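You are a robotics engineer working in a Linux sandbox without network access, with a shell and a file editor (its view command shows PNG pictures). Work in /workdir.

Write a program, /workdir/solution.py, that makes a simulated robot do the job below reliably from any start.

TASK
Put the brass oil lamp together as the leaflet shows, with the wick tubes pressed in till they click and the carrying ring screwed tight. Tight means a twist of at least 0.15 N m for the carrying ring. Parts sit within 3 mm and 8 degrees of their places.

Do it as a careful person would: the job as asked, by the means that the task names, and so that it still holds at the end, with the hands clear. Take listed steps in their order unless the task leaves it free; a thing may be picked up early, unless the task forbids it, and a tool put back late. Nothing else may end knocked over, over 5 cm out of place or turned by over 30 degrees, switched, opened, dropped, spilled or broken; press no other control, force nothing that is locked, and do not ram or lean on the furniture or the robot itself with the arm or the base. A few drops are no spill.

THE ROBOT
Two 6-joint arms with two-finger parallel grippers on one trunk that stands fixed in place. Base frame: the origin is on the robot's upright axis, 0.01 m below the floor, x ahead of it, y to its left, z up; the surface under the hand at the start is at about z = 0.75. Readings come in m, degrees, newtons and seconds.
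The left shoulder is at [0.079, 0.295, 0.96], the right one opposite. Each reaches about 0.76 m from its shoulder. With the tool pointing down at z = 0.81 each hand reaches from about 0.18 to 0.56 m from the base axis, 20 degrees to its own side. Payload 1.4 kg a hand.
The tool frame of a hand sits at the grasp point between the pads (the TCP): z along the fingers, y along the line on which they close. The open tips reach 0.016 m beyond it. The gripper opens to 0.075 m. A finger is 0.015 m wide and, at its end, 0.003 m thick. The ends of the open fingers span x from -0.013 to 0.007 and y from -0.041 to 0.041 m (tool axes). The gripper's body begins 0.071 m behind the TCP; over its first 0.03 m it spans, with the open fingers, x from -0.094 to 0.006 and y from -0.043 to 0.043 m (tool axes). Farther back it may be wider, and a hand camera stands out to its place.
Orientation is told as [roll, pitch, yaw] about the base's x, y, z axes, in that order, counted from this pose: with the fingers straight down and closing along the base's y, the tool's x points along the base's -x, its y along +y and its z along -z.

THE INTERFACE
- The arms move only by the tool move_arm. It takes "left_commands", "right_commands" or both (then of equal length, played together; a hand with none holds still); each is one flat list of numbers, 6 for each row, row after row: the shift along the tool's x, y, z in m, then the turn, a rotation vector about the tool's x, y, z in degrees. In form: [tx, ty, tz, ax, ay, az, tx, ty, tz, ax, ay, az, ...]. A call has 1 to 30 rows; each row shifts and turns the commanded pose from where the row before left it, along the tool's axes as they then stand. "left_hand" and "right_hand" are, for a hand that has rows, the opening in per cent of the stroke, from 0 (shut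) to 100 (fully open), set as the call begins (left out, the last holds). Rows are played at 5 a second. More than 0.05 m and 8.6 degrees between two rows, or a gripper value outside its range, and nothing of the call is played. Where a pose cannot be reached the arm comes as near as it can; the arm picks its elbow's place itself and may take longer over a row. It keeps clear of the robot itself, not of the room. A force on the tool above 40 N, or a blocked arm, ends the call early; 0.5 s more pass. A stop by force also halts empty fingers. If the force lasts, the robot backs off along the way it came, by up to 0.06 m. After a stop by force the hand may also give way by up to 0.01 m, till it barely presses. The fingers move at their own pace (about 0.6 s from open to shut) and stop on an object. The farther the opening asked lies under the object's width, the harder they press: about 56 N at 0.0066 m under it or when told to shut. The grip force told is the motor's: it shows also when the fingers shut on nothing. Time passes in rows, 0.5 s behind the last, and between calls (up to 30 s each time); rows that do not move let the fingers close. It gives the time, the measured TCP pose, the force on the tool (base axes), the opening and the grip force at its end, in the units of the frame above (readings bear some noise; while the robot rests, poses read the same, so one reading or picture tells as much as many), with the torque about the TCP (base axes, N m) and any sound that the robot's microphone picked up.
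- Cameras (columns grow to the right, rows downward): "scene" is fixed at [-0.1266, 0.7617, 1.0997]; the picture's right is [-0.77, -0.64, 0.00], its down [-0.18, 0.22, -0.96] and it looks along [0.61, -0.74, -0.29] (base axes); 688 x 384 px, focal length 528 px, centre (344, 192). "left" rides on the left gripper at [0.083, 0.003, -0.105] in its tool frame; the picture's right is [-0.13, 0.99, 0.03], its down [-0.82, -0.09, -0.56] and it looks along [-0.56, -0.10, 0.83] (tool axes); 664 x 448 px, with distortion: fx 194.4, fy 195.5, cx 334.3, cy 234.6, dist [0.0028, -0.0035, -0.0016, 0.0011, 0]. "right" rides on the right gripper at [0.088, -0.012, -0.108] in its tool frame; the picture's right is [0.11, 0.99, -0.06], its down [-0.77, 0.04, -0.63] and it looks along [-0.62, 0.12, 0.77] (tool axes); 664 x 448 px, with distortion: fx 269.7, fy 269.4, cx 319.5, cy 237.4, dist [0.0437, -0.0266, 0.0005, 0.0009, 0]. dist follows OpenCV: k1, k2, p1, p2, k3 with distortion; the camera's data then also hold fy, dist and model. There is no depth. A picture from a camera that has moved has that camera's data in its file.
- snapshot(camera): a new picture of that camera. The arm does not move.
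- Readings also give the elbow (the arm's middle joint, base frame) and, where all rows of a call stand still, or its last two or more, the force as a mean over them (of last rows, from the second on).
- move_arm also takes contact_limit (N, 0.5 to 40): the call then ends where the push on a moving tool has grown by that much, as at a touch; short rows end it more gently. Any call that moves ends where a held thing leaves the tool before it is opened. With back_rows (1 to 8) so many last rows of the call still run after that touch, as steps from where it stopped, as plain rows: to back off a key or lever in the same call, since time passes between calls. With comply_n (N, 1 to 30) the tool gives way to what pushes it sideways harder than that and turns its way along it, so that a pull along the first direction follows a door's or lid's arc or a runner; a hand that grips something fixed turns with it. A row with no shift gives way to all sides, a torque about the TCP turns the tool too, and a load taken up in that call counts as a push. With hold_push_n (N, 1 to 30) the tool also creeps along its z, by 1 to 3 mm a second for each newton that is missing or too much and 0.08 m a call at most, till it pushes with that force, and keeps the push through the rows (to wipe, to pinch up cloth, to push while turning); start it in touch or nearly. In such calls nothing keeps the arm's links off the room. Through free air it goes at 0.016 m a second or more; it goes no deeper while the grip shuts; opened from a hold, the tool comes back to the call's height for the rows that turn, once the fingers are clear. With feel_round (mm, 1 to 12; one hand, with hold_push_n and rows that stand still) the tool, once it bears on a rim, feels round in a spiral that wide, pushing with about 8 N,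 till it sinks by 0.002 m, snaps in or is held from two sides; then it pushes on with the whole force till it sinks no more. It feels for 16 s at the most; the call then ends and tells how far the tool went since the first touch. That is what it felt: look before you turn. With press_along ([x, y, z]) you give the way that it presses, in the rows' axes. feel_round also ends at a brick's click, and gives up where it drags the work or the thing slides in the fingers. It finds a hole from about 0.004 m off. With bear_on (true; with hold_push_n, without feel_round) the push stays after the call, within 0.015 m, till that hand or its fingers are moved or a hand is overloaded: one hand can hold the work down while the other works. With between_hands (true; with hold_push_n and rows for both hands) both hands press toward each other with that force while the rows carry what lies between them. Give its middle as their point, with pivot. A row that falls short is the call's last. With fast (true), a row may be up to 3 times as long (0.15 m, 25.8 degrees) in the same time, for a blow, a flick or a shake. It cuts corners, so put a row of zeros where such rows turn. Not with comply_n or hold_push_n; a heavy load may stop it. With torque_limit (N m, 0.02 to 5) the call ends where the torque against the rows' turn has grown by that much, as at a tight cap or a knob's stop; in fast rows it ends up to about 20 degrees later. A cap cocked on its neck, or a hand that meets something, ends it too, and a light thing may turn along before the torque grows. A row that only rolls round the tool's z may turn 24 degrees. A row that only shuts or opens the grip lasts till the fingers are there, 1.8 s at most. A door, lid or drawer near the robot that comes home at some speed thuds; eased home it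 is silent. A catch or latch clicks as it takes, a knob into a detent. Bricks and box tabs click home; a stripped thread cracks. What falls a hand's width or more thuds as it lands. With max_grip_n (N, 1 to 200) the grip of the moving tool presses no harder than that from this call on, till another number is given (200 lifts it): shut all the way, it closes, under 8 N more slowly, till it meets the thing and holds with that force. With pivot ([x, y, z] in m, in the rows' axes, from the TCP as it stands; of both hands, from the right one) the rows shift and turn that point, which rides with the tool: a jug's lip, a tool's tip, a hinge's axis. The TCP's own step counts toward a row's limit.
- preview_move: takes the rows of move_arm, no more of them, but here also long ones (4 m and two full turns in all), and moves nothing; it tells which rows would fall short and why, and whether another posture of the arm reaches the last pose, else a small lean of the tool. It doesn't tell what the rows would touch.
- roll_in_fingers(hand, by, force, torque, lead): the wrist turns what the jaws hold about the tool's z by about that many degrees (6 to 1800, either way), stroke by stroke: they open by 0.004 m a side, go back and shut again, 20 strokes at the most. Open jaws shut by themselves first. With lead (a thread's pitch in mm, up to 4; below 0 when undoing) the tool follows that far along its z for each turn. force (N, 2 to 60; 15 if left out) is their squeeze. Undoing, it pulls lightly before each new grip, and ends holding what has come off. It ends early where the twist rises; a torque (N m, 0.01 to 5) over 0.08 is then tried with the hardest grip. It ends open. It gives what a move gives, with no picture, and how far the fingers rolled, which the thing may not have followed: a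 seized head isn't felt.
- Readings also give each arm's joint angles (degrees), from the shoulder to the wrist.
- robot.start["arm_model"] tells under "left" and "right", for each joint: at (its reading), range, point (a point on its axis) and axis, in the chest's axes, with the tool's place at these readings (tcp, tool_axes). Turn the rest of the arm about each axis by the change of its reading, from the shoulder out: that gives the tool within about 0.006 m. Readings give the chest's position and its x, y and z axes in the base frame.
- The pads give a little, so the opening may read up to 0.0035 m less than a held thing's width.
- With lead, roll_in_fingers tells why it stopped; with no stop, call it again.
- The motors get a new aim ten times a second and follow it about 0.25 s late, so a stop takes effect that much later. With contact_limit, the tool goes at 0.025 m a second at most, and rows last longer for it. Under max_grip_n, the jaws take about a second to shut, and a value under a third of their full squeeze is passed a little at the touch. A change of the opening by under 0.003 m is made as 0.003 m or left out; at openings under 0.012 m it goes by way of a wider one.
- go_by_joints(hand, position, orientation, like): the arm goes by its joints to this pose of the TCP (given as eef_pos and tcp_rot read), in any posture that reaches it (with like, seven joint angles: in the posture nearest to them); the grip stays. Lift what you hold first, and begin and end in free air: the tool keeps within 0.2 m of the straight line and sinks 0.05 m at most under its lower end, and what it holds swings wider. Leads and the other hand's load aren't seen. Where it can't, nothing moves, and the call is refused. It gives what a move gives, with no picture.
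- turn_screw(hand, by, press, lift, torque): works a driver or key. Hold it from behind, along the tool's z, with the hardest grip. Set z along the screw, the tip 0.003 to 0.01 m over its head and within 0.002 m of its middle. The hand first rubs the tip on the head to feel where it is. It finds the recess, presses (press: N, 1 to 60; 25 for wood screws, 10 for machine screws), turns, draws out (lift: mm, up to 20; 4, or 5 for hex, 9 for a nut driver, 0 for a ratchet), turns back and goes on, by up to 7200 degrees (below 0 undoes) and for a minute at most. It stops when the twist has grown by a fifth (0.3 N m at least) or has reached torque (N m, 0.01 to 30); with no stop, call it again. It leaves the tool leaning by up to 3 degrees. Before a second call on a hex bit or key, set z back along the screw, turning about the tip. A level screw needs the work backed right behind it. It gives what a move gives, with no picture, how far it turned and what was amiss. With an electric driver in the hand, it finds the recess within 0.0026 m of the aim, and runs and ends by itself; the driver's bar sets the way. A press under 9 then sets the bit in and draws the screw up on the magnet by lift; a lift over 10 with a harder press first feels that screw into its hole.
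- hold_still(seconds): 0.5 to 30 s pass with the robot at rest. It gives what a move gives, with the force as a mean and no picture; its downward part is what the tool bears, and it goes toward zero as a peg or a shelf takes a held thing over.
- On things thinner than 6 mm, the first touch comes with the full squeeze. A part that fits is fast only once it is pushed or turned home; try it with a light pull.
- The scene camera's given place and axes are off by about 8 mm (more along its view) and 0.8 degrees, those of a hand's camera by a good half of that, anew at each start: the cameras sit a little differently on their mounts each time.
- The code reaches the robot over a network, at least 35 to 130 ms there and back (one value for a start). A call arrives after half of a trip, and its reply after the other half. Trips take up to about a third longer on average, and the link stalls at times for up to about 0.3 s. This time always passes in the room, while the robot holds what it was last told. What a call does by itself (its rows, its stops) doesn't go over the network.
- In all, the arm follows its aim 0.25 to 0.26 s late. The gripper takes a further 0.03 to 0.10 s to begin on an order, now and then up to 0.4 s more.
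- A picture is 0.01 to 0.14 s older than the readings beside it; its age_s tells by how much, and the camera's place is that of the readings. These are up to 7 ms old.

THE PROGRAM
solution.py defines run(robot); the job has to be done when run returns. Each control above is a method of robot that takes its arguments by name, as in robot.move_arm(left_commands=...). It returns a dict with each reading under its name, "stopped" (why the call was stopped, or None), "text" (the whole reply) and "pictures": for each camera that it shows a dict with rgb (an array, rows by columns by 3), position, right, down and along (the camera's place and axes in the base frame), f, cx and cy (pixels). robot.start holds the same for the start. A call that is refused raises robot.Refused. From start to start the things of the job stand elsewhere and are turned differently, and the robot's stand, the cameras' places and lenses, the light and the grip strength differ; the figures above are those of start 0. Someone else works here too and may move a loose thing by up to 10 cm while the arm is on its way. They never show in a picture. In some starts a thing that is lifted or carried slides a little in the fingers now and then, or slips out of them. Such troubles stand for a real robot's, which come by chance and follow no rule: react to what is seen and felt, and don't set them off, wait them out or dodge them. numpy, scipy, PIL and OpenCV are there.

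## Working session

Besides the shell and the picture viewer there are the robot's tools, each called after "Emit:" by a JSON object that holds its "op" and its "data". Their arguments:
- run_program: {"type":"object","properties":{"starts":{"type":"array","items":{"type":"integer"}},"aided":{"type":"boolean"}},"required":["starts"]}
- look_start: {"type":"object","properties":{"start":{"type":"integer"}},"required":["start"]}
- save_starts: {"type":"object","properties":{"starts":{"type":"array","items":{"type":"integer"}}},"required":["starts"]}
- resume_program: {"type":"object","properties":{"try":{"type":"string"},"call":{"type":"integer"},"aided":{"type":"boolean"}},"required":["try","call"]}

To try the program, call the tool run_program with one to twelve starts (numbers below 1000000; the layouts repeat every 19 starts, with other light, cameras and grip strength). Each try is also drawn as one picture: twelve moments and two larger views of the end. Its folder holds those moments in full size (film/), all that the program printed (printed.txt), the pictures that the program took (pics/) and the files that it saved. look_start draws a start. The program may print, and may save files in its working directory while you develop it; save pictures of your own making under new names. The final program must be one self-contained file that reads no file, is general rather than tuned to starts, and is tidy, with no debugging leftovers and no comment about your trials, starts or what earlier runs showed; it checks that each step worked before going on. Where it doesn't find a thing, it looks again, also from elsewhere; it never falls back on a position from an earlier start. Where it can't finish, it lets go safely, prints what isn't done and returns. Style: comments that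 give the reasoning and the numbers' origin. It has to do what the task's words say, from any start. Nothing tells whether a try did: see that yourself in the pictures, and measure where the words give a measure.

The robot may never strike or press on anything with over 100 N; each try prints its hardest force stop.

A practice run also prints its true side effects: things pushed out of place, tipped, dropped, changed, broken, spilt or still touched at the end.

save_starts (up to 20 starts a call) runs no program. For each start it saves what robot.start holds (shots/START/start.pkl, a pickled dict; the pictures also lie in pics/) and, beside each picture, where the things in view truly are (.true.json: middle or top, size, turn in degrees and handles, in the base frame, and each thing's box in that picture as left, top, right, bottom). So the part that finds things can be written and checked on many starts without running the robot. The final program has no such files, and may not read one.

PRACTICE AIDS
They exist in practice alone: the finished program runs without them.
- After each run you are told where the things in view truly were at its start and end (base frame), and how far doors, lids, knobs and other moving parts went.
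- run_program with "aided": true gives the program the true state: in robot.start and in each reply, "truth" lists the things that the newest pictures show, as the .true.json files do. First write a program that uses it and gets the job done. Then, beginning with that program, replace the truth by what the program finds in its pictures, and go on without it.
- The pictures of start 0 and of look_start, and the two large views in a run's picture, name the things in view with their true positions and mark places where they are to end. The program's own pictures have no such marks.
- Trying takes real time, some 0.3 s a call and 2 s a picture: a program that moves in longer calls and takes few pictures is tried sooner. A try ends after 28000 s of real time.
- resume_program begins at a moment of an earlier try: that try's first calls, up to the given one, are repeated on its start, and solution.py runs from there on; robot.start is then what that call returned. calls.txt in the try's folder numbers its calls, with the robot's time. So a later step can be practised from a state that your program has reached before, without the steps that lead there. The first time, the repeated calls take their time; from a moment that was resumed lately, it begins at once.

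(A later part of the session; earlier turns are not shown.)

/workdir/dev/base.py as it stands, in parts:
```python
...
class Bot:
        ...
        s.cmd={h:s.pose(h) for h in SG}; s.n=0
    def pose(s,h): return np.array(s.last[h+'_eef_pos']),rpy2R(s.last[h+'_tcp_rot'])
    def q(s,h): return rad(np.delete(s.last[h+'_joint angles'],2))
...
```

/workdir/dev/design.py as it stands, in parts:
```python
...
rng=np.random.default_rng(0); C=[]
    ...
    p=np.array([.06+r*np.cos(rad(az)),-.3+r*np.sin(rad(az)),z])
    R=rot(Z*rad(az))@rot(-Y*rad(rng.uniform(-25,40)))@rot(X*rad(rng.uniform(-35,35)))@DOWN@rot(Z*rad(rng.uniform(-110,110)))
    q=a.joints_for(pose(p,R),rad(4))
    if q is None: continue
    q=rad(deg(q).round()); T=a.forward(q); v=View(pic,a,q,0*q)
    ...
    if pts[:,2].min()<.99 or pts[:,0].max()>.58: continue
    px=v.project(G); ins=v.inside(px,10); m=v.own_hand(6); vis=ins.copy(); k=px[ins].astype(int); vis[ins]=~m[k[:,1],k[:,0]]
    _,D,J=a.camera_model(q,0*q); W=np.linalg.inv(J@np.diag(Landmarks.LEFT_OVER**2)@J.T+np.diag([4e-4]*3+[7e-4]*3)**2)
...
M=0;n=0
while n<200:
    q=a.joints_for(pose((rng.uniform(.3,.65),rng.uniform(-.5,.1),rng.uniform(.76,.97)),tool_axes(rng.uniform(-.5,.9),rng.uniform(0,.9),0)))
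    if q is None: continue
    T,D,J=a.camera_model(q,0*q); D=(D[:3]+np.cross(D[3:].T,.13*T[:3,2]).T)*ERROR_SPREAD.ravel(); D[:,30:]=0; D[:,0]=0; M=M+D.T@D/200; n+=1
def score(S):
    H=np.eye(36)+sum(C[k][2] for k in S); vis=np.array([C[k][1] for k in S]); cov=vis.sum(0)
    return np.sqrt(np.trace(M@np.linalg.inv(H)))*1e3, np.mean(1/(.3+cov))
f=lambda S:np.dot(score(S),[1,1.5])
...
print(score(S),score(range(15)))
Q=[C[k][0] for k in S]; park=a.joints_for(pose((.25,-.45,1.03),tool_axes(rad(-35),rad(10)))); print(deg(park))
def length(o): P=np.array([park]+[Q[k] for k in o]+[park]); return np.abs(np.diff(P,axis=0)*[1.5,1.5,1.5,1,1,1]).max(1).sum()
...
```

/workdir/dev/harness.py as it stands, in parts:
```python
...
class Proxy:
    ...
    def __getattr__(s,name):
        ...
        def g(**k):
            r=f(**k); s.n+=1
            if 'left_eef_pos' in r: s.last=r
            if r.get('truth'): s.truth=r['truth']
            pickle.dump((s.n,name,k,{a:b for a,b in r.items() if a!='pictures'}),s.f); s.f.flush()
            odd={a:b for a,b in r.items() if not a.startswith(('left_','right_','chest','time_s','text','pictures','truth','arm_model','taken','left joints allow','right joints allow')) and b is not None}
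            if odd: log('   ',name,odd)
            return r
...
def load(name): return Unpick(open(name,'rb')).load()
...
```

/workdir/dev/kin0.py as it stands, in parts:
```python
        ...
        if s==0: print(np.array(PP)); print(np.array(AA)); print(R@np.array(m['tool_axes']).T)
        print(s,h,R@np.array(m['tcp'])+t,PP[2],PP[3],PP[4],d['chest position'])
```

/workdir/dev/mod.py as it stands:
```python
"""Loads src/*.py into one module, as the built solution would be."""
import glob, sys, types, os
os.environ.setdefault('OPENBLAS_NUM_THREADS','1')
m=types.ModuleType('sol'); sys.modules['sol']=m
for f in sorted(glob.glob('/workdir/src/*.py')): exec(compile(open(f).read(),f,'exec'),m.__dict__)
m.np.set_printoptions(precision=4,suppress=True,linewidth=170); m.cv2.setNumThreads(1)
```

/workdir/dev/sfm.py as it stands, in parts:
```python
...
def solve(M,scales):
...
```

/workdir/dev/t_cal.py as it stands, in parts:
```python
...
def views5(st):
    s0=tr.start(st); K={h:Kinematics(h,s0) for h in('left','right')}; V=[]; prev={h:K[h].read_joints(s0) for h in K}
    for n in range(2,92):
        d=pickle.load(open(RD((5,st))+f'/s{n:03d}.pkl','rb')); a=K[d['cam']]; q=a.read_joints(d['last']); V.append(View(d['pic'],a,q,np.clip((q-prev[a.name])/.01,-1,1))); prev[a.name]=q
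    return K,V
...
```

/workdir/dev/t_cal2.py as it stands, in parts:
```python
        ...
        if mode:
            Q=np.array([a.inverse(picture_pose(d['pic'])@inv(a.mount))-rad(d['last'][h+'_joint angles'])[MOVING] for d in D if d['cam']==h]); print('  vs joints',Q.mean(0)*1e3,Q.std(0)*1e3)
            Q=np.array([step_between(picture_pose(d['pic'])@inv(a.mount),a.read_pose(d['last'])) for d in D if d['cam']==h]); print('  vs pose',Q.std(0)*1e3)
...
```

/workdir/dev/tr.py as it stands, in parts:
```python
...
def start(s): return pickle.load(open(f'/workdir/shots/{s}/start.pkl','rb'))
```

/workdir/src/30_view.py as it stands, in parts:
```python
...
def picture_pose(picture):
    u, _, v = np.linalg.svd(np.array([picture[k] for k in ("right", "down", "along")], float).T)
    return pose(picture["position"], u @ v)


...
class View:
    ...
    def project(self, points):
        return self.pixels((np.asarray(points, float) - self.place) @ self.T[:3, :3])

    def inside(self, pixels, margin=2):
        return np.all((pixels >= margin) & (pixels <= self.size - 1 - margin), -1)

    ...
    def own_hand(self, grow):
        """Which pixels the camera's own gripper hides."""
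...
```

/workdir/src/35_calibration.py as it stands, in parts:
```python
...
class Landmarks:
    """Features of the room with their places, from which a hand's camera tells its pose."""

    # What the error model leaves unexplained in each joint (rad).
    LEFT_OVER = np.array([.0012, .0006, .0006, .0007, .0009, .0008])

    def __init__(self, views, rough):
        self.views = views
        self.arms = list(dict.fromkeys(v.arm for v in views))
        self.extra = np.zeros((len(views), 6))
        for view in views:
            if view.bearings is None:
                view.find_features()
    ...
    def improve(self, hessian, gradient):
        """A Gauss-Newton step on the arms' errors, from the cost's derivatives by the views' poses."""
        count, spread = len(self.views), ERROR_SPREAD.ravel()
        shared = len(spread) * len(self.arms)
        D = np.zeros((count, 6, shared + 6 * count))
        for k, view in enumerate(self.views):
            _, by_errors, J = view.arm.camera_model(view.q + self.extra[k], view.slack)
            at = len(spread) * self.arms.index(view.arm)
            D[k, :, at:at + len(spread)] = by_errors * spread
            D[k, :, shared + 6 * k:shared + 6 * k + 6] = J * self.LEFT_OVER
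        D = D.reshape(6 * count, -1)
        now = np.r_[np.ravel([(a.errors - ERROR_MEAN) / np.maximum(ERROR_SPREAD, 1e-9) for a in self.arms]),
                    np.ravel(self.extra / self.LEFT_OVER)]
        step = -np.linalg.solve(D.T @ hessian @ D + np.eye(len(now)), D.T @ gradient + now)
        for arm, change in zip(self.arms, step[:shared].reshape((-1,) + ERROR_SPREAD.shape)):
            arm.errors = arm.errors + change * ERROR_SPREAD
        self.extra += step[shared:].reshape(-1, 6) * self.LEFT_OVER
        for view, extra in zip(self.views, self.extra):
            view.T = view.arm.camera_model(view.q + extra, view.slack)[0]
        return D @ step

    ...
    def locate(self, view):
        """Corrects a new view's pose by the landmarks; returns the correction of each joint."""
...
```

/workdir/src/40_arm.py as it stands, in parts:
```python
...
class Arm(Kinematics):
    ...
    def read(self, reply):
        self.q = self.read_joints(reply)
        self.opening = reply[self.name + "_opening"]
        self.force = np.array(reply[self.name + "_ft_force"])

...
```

```bash
cd /workdir && cat > src/10_geometry.py <<'E'
import itertools

import cv2
import numpy as np
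from scipy import ndimage, sparse
from scipy.spatial import cKDTree
from scipy.spatial.transform import Rotation

rad, deg, norm = np.radians, np.degrees, np.linalg.norm
X, Y, Z = np.eye(3)
MM = 0.001


class Failed(Exception):
    """A step did not work; the text says why."""


# ---------------------------------------------------------------- geometry
# A pose is a 4 by 4 matrix. Most helpers also take whole arrays of them.

def unit(v):
    return np.asarray(v, float) / np.maximum(norm(v, axis=-1, keepdims=True), 1e-12)


def cross(a, b):
    """np.cross without its overhead, for the inner loops."""
    return a[..., [1, 2, 0]] * b[..., [2, 0, 1]] - a[..., [2, 0, 1]] * b[..., [1, 2, 0]]


def spin(axis, angle):
    """The turn by an angle about a unit axis, as a pose."""
    K = np.zeros(np.shape(axis)[:-1] + (4, 4))
    K[..., :3, :3] = cross(np.eye(3), np.asarray(axis)[..., None, :])
    angle = np.asarray(angle)[..., None, None]
    return np.eye(4) + np.sin(angle) * K + (1 - np.cos(angle)) * (K @ K)


def rot(vector):
    return spin(unit(vector), norm(vector, axis=-1))[..., :3, :3]


def rotvec(R):
    return Rotation.from_matrix(R).as_rotvec()


def pose(p=(0, 0, 0), R=np.eye(3)):
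    T = np.zeros(np.broadcast_shapes(np.shape(p)[:-1], np.shape(R)[:-2]) + (4, 4))
    T[..., :3, :3], T[..., :3, 3], T[..., 3, 3] = R, p, 1
    return T


def inv(T):
    R = np.swapaxes(T[..., :3, :3], -1, -2)
    return pose(-(R @ T[..., :3, 3:])[..., 0], R)


def apply(T, points):
    """One point, or each row of points, moved by each pose."""
    points = np.asarray(points, float)
    shift = T[..., None, :3, 3] if points.ndim > 1 else T[..., :3, 3]
    return points @ np.swapaxes(T[..., :3, :3], -1, -2) + shift


def shifted(T, shift):
    return pose(shift) @ T


def nudged(T, step):
    """T after a shift step[:3] and a turn step[3:] about its own origin."""
    return pose(T[..., :3, 3] + step[..., :3], rot(step[..., 3:]) @ T[..., :3, :3])


def step_between(A, B):
    """The step with which nudged() takes A to B."""
    return np.r_[B[:3, 3] - A[:3, 3], rotvec(B[:3, :3] @ A[:3, :3].T)]


def turned(T, vector, about):
    return pose(about, rot(vector)) @ pose(-np.asarray(about)) @ T


def swing(a, b):
    """The shortest turn, as a vector, that takes direction a to direction b."""
    axis = np.cross(a, b)
    return unit(axis + 1e-9 * np.cross(a, X + 0.3 * Y)) * np.arctan2(norm(axis), np.dot(a, b))


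def heading(angle):
    return np.stack([np.cos(angle), np.sin(angle), 0 * np.asarray(angle)], -1)


def azimuth(v):
    return np.arctan2(v[..., 1], v[..., 0])


def wrap(angle, period=2 * np.pi):
    return (angle + period / 2) % period - period / 2


def compass(count):
    return np.arange(count) * 2 * np.pi / count


def grid(*ranges):
    """Every combination of the ranges' values, one in each row."""
    return np.stack(np.meshgrid(*ranges, indexing="ij"), -1).reshape(-1, len(ranges)).astype(float)
E
cat > src/20_kinematics.py <<'E'
# -------------------------------------------------------------- kinematics

DOWN = np.diag([-1.0, 1.0, -1.0])   # the tool's axes at orientation [0, 0, 0]
MOVING = [0, 1, 3, 4, 5, 6]         # the third of the seven joints is locked
STROKE = 0.075

# How the true arm differs from its readings: (usual value, spread) in rad, m
# and N m. The calibration finds this robot's own values.
ERRORS = {
    "zero": ([0] * 6, [.005, .006, .006, .06, .05, .06]),                   # each joint's
    "mount": ([0] * 6, [.004] * 3 + [.006] * 3),                            # the camera's
    "flex": ([0, .0007, .0003, .0053, .0125, 0], [0, .0002, .0005, .001, .002, 0]),
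    "play": ([.0028, .001, .0005, .0008, .0015, .0012], [.0003] + [.0002] * 5),
    "flop": ([0, .002, 0, .0018, .0007, 0], [0, 0, 0, .0003, .0003, 0]),    # play taken up by weight
    "base": ([0] * 6, [.01] * 3 + [.012] * 3),                              # the whole arm's
}
ERROR_MEAN, ERROR_SPREAD = (np.array([e[k] for e in ERRORS.values()], float) for k in (0, 1))


def hand_pose(place, toward, lean, roll=0.0):
    """Fingers leaning from straight down toward an azimuth, the camera behind and below."""
    return pose(place) @ spin(Z, toward) @ spin(-Y, lean) @ pose(R=DOWN) @ spin(Z, roll)


class Kinematics:
    """One arm's geometry, as read and as it truly is. Lengths are those of its arm_model."""

    UPPER, FORE, CRANK, WRIST, TOOL, ASIDE = 0.264, 0.245, 0.06, 0.074, 0.1663, 0.044
    FLANGE = np.array([[0, 0, 1.0], [0, 1, 0], [-1, 0, 0]])

    def __init__(self, name, start):
        model = start["arm_model"][name]
        self.name = name
        self.sign = np.sign(model["axis"][0][2])
        self.root = np.r_[model["point"][0][:2], 0] + np.round(start["chest position"], 3)
        self.low, self.high = rad(model["range"])[MOVING].T
        self.errors = ERROR_MEAN.copy()
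        self.level = np.eye(4)   # from the calibration's frame to one whose z is square to the table
        self.mount = inv(self.read_pose(start)) @ picture_pose(start["pictures"][name])

    def read_pose(self, reply):
        R = Rotation.from_euler("xyz", reply[self.name + "_tcp_rot"], degrees=True).as_matrix()
        return pose(reply[self.name + "_eef_pos"], R @ DOWN)

    def read_joints(self, reply):
        """The joint readings (told to 0.1 degrees) sharpened by the tool's (to 0.1 mm)."""
        q = rad(reply[self.name + "_joint angles"])[MOVING]
        weight = 1 / np.repeat([1e-4, 7e-4], 3) ** 2
        J = self.jacobian(q)
        miss = step_between(self.forward(q), self.read_pose(reply))
        return q + np.linalg.solve(J.T * weight @ J + np.eye(6) / 5.5e-4 ** 2, J.T @ (weight * miss))

    def chain(self, q):
        """A point on each joint's axis, these axes, and the tool's pose."""
        s = self.sign
        local = np.array([s * Z, Y, Y, Y, -s * Z, s * X])
        links = spin(local, q - np.array([0, 0, 1, 0, 1, 0]) * np.pi / 2)
        links[..., :3, 3] = [self.root, 0.02 * X, self.UPPER * Z, (self.FORE, 0, self.CRANK), self.WRIST * X, 0 * X]
        for k in range(1, 6):
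            links[..., k, :, :] = links[..., k - 1, :, :] @ links[..., k, :, :]
        tool = links[..., 5, :, :] @ pose((self.TOOL, 0, -self.ASIDE), self.FLANGE)
        return links[..., :3, 3], (links[..., :3, :3] @ local[..., None])[..., 0], tool

    def forward(self, q):
        return self.chain(q)[2]

    def jacobian(self, q, point=(0, 0, 0)):
        """How a point of the tool shifts, and the tool turns, with each joint."""
        points, axes, T = self.chain(q)
        return np.swapaxes(np.concatenate([cross(axes, apply(T, [point]) - points), axes], -1), -1, -2)

    def inverse(self, T):
        """Joint angles (elbow up) of a faultless arm for a pose; NaN beyond its length."""
        s = self.sign
        wrist = apply(T, (-self.ASIDE, 0, -self.TOOL)) - self.root
        turn = azimuth(wrist)
        T = spin(Z, -turn) @ T
        dip, side = np.arctan2(-T[..., 2, 2], T[..., 0, 2]), np.arcsin(np.clip(T[..., 1, 2], -1, 1))
        out = norm(wrist[..., :2], axis=-1) - 0.02 - self.WRIST * np.cos(dip)
        up = wrist[..., 2] + self.WRIST * np.sin(dip)
        fore = np.hypot(self.FORE, self.CRANK)
        c = (out ** 2 + up ** 2 - self.UPPER ** 2 - fore ** 2) / (2 * self.UPPER * fore)
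        bend = np.arccos(np.where(np.abs(c) <= 1, c, np.nan))
        q2 = np.arctan2(out, up) - np.arctan2(fore * np.sin(bend), self.UPPER + fore * c)
        q3 = bend + np.arctan2(self.CRANK, self.FORE)
        roll = spin(Z, -side) @ spin(Y, -dip) @ T
        return np.stack([s * turn, q2, q3, dip - q2 - q3 + np.pi / 2, np.pi / 2 - s * side,
                         s * np.arctan2(roll[..., 2, 1], roll[..., 1, 1])], -1)

    def gravity(self, q):
        """The joints' torques from the links' weights (kg, typical of an arm of this size)."""
        points, axes, T = self.chain(q)
        masses = np.array([1.47, 0.98, 0.47, 0.4, 0.6])
        ends = np.concatenate([points[..., 2:5, :], points[..., 4:, :] + 0.1 * T[..., None, :3, 2]], -2)
        centres = points[..., 1:, :] + np.c_[[.5, .5, .8, .35, .75]] * (ends - points[..., 1:, :])
        levers = cross(axes[..., None, :], centres[..., None, :, :] - points[..., None, :])[..., 2]
        return -9.81 * np.triu(levers, -1) @ masses

    def by_base(self, q):
        """How the whole arm's error shows in the joints: to first order, and 0.14 rad at most."""
        J = self.jacobian(q)
        motion = np.zeros(J.shape) + np.eye(6)
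        motion[..., :3, 3:] = cross(self.forward(q)[..., None, :3, 3] - (0.4, 0, 0.9), np.eye(3))
        Jt = np.swapaxes(J, -1, -2)
        effect = np.linalg.solve(Jt @ J + 1e-6 * np.eye(6), Jt @ motion)
        return effect / np.maximum(1, np.abs(effect @ self.errors[5]).max(-1) / 0.14)[..., None, None]

    def offsets(self, q, slack=0.0):
        """True joint angles less the readings q. slack (-1 to 1) is each gear's place in its play."""
        zero, _, flex, play, flop, base = self.errors
        torque = self.gravity(q)
        return zero + flex * torque + flop * np.tanh(torque / 0.02) - play * slack + self.by_base(q) @ base

    def true_pose(self, q, slack=0.0):
        return self.level @ self.forward(q + self.offsets(q, slack))

    def camera_mount(self):
        return nudged(self.mount, self.errors[1])

    def camera_model(self, q, slack, extra=0.0):
        """The camera's true pose, and its derivatives by the errors and by extra joint offsets."""
        true, mount, torque = q + self.offsets(q, slack) + extra, self.camera_mount(), self.gravity(q)
        tool, J = self.level @ self.forward(true), self.jacobian(true, mount[:3, 3])
        by_errors = np.hstack([J, np.kron(np.eye(2), tool[:3, :3]), J * torque, -J * slack,
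                               J * np.tanh(torque / 0.02), J @ self.by_base(q)])
        return tool @ mount, by_errors, J

    def joints_for(self, T, rounds=6):
        """The readings at which the tool is truly at T; NaN beyond the arm's length."""
        q = true = self.inverse(inv(self.level) @ T)
        for _ in range(rounds):
            q = true - self.offsets(np.nan_to_num(q, nan=1.0))
        return q

    def leeway(self, q):
        """How far the joints are from their ends. The elbow's end is taken well short of
        straight (14 degrees), where the arm would lose its way."""
        spare = np.minimum(q - np.maximum(self.low, [-9, -9, rad(26), -9, -9, -9]), self.high - q)
        return np.nan_to_num(spare.min(-1), nan=-1.0)
E
python - <<'E'
s=open('src/35_calibration.py').read()
s=s.replace("camera_model(view.q + self.extra[k], view.slack)","camera_model(view.q, view.slack, self.extra[k])").replace("camera_model(view.q + extra, view.slack)","camera_model(view.q, view.slack, extra)")
s=s.replace("[.0012, .0006, .0006, .0007, .0009, .0008]","[.0013, .0007, .0008, .001, .0011, .001]")
open('src/35_calibration.py','w').write(s)
E
cd dev; cat > t_cal10.py <<'E'
from harness import *; import tr,t_cal
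np.set_printoptions(precision=1)
def fresh(V):
    for v in V: v.arm.errors=ERROR_MEAN.copy(); v.arm.level=np.eye(4)
    for v in V: v.T=v.arm.camera_model(v.q,v.slack)[0]
    return V
if __name__=='__main__':
  for s in (0,3,17,14,'5_0','5_2','5_13'):
    if s==14: L,more=load('../runs/012_start14/more.pkl'); V=L.views
    elif isinstance(s,int): V=load(f'../runs/011_start{s}/ck_cal.pkl')[1].landmarks.views
    else: V=t_cal.views5(int(s[2:]))[1][::2]
    t=time.time(); L=Landmarks(fresh(V),True); print(s,len(L.feature),(L.extra.std(0)*1e3).round(2).tolist(),time.time()-t)
    for a in L.arms:
        q=a.inverse(hand_pose((.38,-.15*a.sign,.82),0,0))
        print('  ',' | '.join(' '.join('%.1f'%x for x in r) for r in a.errors[[0,1,5]]*1e3),(a.true_pose(q)-a.forward(q))[:3,3]*1e3)
    if s==14:
        E=[]
        for v in more: v.T=v.arm.camera_model(v.q,v.slack)[0]; T=v.tool; L.locate(v); E.append(step_between(T,v.tool)*1e3)
        print('held out',np.sqrt(np.mean(np.square(E),0)))
E
python t_cal10.py
```

```text
0 5330 [0.54, 0.29, 0.32, 0.48, 0.6, 0.38] 2.7055225372314453
   0.0 -1.2 8.6 37.4 1.2 47.3 | -1.0 -1.7 -2.6 -4.3 2.3 0.0 | 9.2 1.6 1.4 4.7 -2.8 2.7 [-4.   5.4 -1. ]
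   0.5 8.4 2.9 -3.2 -2.0 -23.1 | -0.7 1.8 -1.1 7.3 -5.9 -0.8 | -2.1 0.8 5.1 2.1 -7.3 1.7 [-4.6 -0.8 -1.8]
3 4593 [0.54, 0.24, 0.3, 0.47, 0.65, 0.35] 2.576991081237793
   0.3 12.4 -0.7 -26.6 -13.0 19.9 | -1.0 2.7 -1.5 -0.6 0.9 -1.0 | -5.6 -1.6 2.8 -4.5 -4.3 1.6 [-3.5 -6.  -6.1]
   0.0 11.6 2.8 28.4 28.7 21.3 | -4.5 4.0 0.7 -6.0 2.0 -0.9 | 4.6 -1.7 1.5 -5.5 2.0 3.0 [-3.9 -9.9 -4.1]
17 5038 [0.68, 0.33, 0.31, 0.51, 0.79, 0.46] 2.6377973556518555
   -1.6 8.1 7.7 -23.9 -53.0 8.4 | -1.0 0.3 -2.6 12.7 5.0 -0.2 | 2.5 5.4 7.9 0.2 -19.5 5.7 [-0.3 -2.5 -0.1]
   0.7 -1.6 6.1 60.3 22.4 23.2 | -6.7 -3.6 7.1 4.9 4.6 1.4 | 17.0 -0.9 1.7 1.2 -4.5 -6.9 [ 0.3 -9.9 -0. ]
14 3551 [1.08, 0.56, 0.48, 0.71, 0.73, 0.61] 2.4661364555358887
   8.9 -3.9 6.0 -94.5 -1.9 -67.4 | -4.5 1.4 2.7 6.2 -6.4 0.2 | -17.7 -8.5 10.1 -6.1 -8.8 -9.5 [ -0.1 -16.2   0.9]
   -13.2 -3.7 -3.4 42.6 -19.3 -81.3 | -2.0 -5.6 2.1 2.0 -9.1 0.8 | 6.2 -7.6 4.8 -3.0 -1.3 -8.8 [ -4.  -16.2   6.1]
held out [0.5 0.9 0.7 2.9 2.4 2.5]
5_0 6140 [1.01, 0.33, 0.28, 0.49, 0.72, 0.39] 7.928698778152466
   -0.0 -2.2 10.6 38.6 0.8 48.0 | -1.2 -1.9 -3.6 -3.7 1.6 0.0 | 12.1 -4.0 -2.1 1.3 -2.3 -3.2 [-0.9 -0.2 -4.8]
   -0.7 3.2 1.4 1.9 -2.8 -23.2 | -1.0 1.6 -0.4 7.1 -6.9 -0.7 | 1.0 -3.1 1.1 -1.7 -5.5 -2.0 [-2.  -5.2 -3. ]
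5_2 6154 [0.7, 0.34, 0.29, 0.62, 0.57, 0.39] 8.343214750289917
   -2.1 4.4 2.0 33.7 -3.7 49.7 | -2.0 -0.3 -1.5 0.9 2.9 -0.5 | 7.2 7.3 0.5 3.5 -7.6 5.4 [-3.4  9.5 -2.5]
   -3.1 -0.5 -1.5 -34.8 -38.3 -42.0 | -4.3 2.3 -2.1 0.2 -0.7 -1.0 | -7.5 1.2 -0.1 -3.0 -2.5 1.6 [-2.2  6.7 -2.6]
5_13 5019 [0.97, 0.32, 0.28, 0.61, 0.61, 0.38] 7.28591513633728
   4.3 3.0 4.3 5.7 36.7 -41.9 | -6.3 -0.8 3.9 -0.9 1.6 0.5 | 2.6 -11.9 5.4 -3.5 -18.1 -19.9 [ 4.  -3.8 -0.7]
   7.9 -1.0 0.4 60.5 19.7 -14.7 | -1.4 -1.9 -6.0 -1.4 -0.1 0.4 | 17.9 -5.1 0.5 -1.8 -11.4 -16.3 [  1.  -12.4   0.1]
```

```bash
cd /workdir && python - <<'E'
s=open('src/35_calibration.py').read()
s=s.replace('''        step = -np.linalg.solve(D.T @ hessian @ D + np.eye(len(now)), D.T @ gradient + now)
''','''        hessian, gradient = D.T @ hessian @ D + np.eye(len(now)), D.T @ gradient + now
        for k, arm in enumerate(self.arms):   # over the work, the fingertips are only some millimetres off
            q = arm.inverse(hand_pose((0.38, arm.root[1] / 2, 0.82), 0, 0))
            camera, by_errors, _ = arm.camera_model(q, 0.0)
            tip = arm.true_pose(q)[:3, 3]
            by_errors[:, 6:12] = 0
            A = (by_errors[:3] + np.cross(by_errors[3:].T, tip - camera[:3, 3]).T) * spread / 0.003
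            own = slice(k * len(spread), (k + 1) * len(spread))
            hessian[own, own] += A.T @ A
            gradient[own] += A.T @ (tip - arm.forward(q)[:3, 3]) / 0.003
        step = -np.linalg.solve(hessian, gradient)
''')
open('src/35_calibration.py','w').write(s)
s=open('dev/design.py').read()
s=s.replace('''    q=a.joints_for(pose(p,R),rad(4))
    if q is None: continue''','''    q=a.inverse(pose(p,R))
    if a.leeway(q)<rad(4) or q[1]<rad(-26) or q[2]<rad(50): continue''').replace('''    px=v.project(G)''','''    W_=v.project(grid([.85],np.arange(-.45,.6,.1),[.8,.9,1.])); ins=v.inside(W_,10); k=W_[ins].astype(int)
    if (~v.own_hand(6)[k[:,1],k[:,0]]).sum()<6: continue
    px=v.project(G)''').replace("rng.uniform(-25,40)","rng.uniform(-25,55)").replace('''a.joints_for(pose((rng.uniform(.3,.65),rng.uniform(-.5,.1),rng.uniform(.76,.97)),tool_axes(rng.uniform(-.5,.9),rng.uniform(0,.9),0)))
    if q is None''','''a.inverse(hand_pose((rng.uniform(.3,.65),rng.uniform(-.5,.1),rng.uniform(.76,.97)),rng.uniform(-.5,.9),rng.uniform(0,.9),0))
    if a.leeway(q)<.05''').replace("park=a.joints_for(pose((.25,-.45,1.03),tool_axes(rad(-35),rad(10))))","park=rad([-38,-5,97,78,90,0])").replace("D[:,30:]=0; D[:,0]=0;","").replace("np.trace(M@np.linalg.inv(H))","np.trace(M@np.linalg.inv(H))")
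open('dev/design.py','w').write(s)
E
cd dev; python t_cal10.py & python design.py > /tmp/d.txt; wait; cat /tmp/d.txt
```

```text
0 5345 [0.48, 0.29, 0.32, 0.47, 0.59, 0.39] 2.9189109802246094
   -0.8 -1.2 8.3 37.3 1.2 48.0 | -1.1 -1.6 -2.6 -4.2 2.3 0.8 | 10.6 0.9 2.0 2.1 -7.0 3.1 [-2.2  4.6 -0.9]
   0.6 8.2 2.7 -2.8 -2.0 -22.8 | -0.8 1.8 -1.0 7.2 -6.0 -1.0 | -0.5 0.4 5.7 -0.6 -11.6 2.8 [-2.4 -1.5 -0.8]
3 4586 [0.51, 0.24, 0.34, 0.55, 0.64, 0.37] 2.845822334289551
   0.2 12.6 -1.6 -25.8 -13.3 19.6 | -0.9 2.7 -1.5 -0.6 0.9 -1.1 | -3.9 2.7 5.6 9.9 -10.0 -0.8 [-0.9 -0.7 -1.2]
   -0.3 10.5 3.7 27.7 28.5 21.7 | -4.6 3.9 0.6 -6.0 2.2 -1.6 | 6.3 2.7 4.7 8.9 -3.3 0.9 [-2.2 -4.5 -3.3]
17 5023 [0.72, 0.35, 0.33, 0.57, 0.79, 0.47] 2.9607486724853516
   -2.1 7.9 7.9 -23.8 -52.9 8.1 | -1.1 0.3 -2.6 12.7 5.0 -0.3 | 1.7 6.7 8.0 1.8 -19.6 7.8 [-1.5 -0.9  0.4]
   2.7 -1.5 6.7 59.1 22.4 24.6 | -6.7 -3.8 7.1 4.9 4.6 0.1 | 16.7 0.1 2.1 3.1 -4.2 -6.1 [-0.2 -8.1 -0.1]
14 3574 [0.89, 0.59, 0.47, 0.72, 0.75, 0.69] 2.6577279567718506
   5.3 3.3 -8.8 -81.0 -3.4 -69.7 | -4.7 1.4 3.6 5.8 -5.8 -0.9 | -13.9 0.5 2.4 1.7 -19.5 6.9 [ 4.9 -6.7 -2.1]
   -1.9 -1.9 -1.8 38.9 -19.6 -80.6 | -1.0 -5.8 0.5 2.0 -9.1 -0.3 | 14.1 -1.7 -1.1 2.5 -8.8 -4.4 [ 3.8 -6.5 -2. ]
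held out [0.4 0.6 0.8 1.9 2.7 1.8]
5_0 6135 [1.01, 0.33, 0.28, 0.5, 0.73, 0.38] 8.109086275100708
   -0.5 -2.7 10.8 38.7 1.0 48.4 | -1.2 -1.8 -3.6 -3.8 1.6 0.4 | 12.5 -2.1 1.1 3.3 -4.7 -1.7 [-0.4  2.  -1.2]
   -0.3 3.1 1.0 2.2 -2.7 -22.7 | -1.0 1.5 -0.4 7.0 -6.9 -1.2 | 1.6 -1.0 4.4 0.3 -7.9 -0.4 [-0.9 -2.9 -0. ]
5_2 6158 [0.74, 0.34, 0.28, 0.61, 0.6, 0.41] 7.966603994369507
   -0.7 4.5 2.4 33.5 -4.0 50.3 | -2.1 -0.2 -1.5 0.8 2.9 0.0 | 8.5 1.1 4.1 1.6 -7.3 -0.1 [-1.5  3.   0.7]
   -7.2 0.2 -1.5 -35.1 -38.2 -42.2 | -4.3 2.4 -2.3 0.1 -0.7 -0.9 | -7.9 -3.8 3.5 -4.3 -1.8 -1.2 [-2.4  0.4  0.9]
5_13 5032 [1.01, 0.3, 0.29, 0.59, 0.62, 0.38] 7.175163269042969
   3.3 2.9 4.3 5.7 36.4 -42.0 | -6.2 -0.8 3.9 -0.8 1.6 0.4 | 0.5 -9.1 5.6 -2.3 -17.8 -14.7 [ 1.3 -0.7 -0.2]
   14.0 -0.9 0.3 60.4 19.5 -13.0 | -1.4 -2.1 -5.9 -1.4 -0.0 -1.2 | 18.0 -4.0 1.0 -0.9 -11.1 -16.2 [ 0.2 -9.1  0.4]
(np.float64(0.549682531998218), np.float64(0.21364789715294757)) (np.float64(0.7435463582981191), np.float64(0.37855907131154426))
[-38.  -5.  97.  78.  90.   0.]
[(-22, -21, 106, 81, 73, 3), (-26, 35, 51, 65, 64, -72), (-11, 33, 54, 78, 95, -74), (29, 38, 51, 84, 123, -62), (41, 30, 50, 78, 89, -57), (15, 19, 84, 76, 124, -80), (-8, -9, 122, 14, 113, -93), (27, 7, 97, 62, 133, -46), (59, -1, 116, 23, 136, -60), (65, -25, 110, 81, 123, 52), (33, 31, 57, 71, 72, 88), (48, 19, 74, 83, 124, 92), (9, -1, 115, 19, 62, 96), (-2, -8, 119, 45, 48, 79), (-34, 21, 76, 83, 55, 37)] 15.498523757709648
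[[ 4  4  6  5  5  6  5  7  6  7  8  7  7]
 [ 4  4  6  6  6  7  7  7  8  8  8  8  8]
 [ 6  5  7  7  7  7  8  8  7  9  9  9  9]
 [ 7  7 10  9  9  9 10  9  9 12 11 10 10]
 [ 7  7 10  9 10 11 10 10 11 12 11 11 10]
 [ 6  8  9 10 10 10 10 10 10 13 11 11 10]
 [ 4  6  7 10  9 10  8  9 11 12 12 12 12]
 [ 4  6  7 10 11 10  8  8 11 12 10 11 11]
 [ 4  5  8 12  9  8  9 10 12 13 11 10 11]
 [ 6  7  7 10  9  8  9  9 11 12 12 11 12]
 [ 7  7  7  9  8  6  9  9 10 11 12 11 10]
 [ 7  7  7  8  8  8  9 10 10 11 11  9  9]
 [ 5  6  8  8  8  8  9  9 10 11 11  9  8]
 [ 5  4  6  5  6  6  8  8 10 10 10  7  7]]
```

```bash
cd /workdir && ls -la . src dev
```

```text
.:
total 44
drwxr-xr-x  9 agent agent 4096 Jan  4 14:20 .
drwxr-xr-x 22 root  root  4096 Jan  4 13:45 ..
drwxr-xr-x  3 agent agent 4096 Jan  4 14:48 dev
drwxr-xr-x  2 agent agent 4096 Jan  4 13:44 pics
drwxr-xr-x 20 agent agent 4096 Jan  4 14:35 runs
drwxr-xr-x 22 agent agent 4096 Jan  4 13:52 shots
-rw-r--r--  1 agent agent  913 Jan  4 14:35 solution.py
drwxr-xr-x  2 agent agent 4096 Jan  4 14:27 src
drwxr-xr-x  3 agent agent 4096 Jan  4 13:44 start0
drwxr-xr-x  2 agent agent 4096 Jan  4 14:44 tmp

dev:
total 116
drwxr-xr-x 3 agent agent 4096 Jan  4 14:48 .
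drwxr-xr-x 9 agent agent 4096 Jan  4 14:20 ..
drwxr-xr-x 2 agent agent 4096 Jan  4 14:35 __pycache__
-rw-r--r-- 1 agent agent 3048 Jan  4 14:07 ba.py
-rw-r--r-- 1 agent agent 5446 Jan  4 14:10 base.py
-rw-r--r-- 1 agent agent 2696 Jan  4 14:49 design.py
-rw-r--r-- 1 agent agent 2091 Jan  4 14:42 harness.py
-rw-r--r-- 1 agent agent  894 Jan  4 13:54 kin0.py
-rw-r--r-- 1 agent agent  413 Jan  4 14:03 ld.py
-rw-r--r-- 1 agent agent 1203 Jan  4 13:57 leaf.py
-rw-r--r-- 1 agent agent  382 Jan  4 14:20 mod.py
-rw-r--r-- 1 agent agent 2599 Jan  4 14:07 reg.py
-rw-r--r-- 1 agent agent 3351 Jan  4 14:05 sfm.py
-rw-r--r-- 1 agent agent  612 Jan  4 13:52 sheet.py
-rw-r--r-- 1 agent agent 1107 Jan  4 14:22 t_cal.py
-rw-r--r-- 1 agent agent 1041 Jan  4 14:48 t_cal10.py
-rw-r--r-- 1 agent agent 1468 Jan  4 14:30 t_cal2.py
-rw-r--r-- 1 agent agent 2116 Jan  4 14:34 t_cal3.py
-rw-r--r-- 1 agent agent 1310 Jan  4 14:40 t_cal4.py
-rw-r--r-- 1 agent agent 1289 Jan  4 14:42 t_cal5.py
-rw-r--r-- 1 agent agent 2872 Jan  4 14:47 t_cal6.py
-rw-r--r-- 1 agent agent  720 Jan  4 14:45 t_cal7.py
-rw-r--r-- 1 agent agent 1098 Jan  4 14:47 t_cal8.py
-rw-r--r-- 1 agent agent 1114 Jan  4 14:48 t_cal9.py
-rw-r--r-- 1 agent agent 1158 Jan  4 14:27 t_fric.py
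-rw-r--r-- 1 agent agent  911 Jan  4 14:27 t_fric2.py
-rw-r--r-- 1 agent agent  541 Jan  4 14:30 t_tap.py
-rw-r--r-- 1 agent agent  356 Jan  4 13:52 tr.py

src:
total 52
drwxr-xr-x 2 agent agent  4096 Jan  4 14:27 .
drwxr-xr-x 9 agent agent  4096 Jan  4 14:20 ..
-rw-r--r-- 1 agent agent  2999 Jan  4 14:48 10_geometry.py
-rw-r--r-- 1 agent agent  7536 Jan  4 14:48 20_kinematics.py
-rw-r--r-- 1 agent agent  4248 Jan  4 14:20 30_view.py
-rw-r--r-- 1 agent agent 11568 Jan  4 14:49 35_calibration.py
-rw-r--r-- 1 agent agent  8497 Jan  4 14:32 40_arm.py
```

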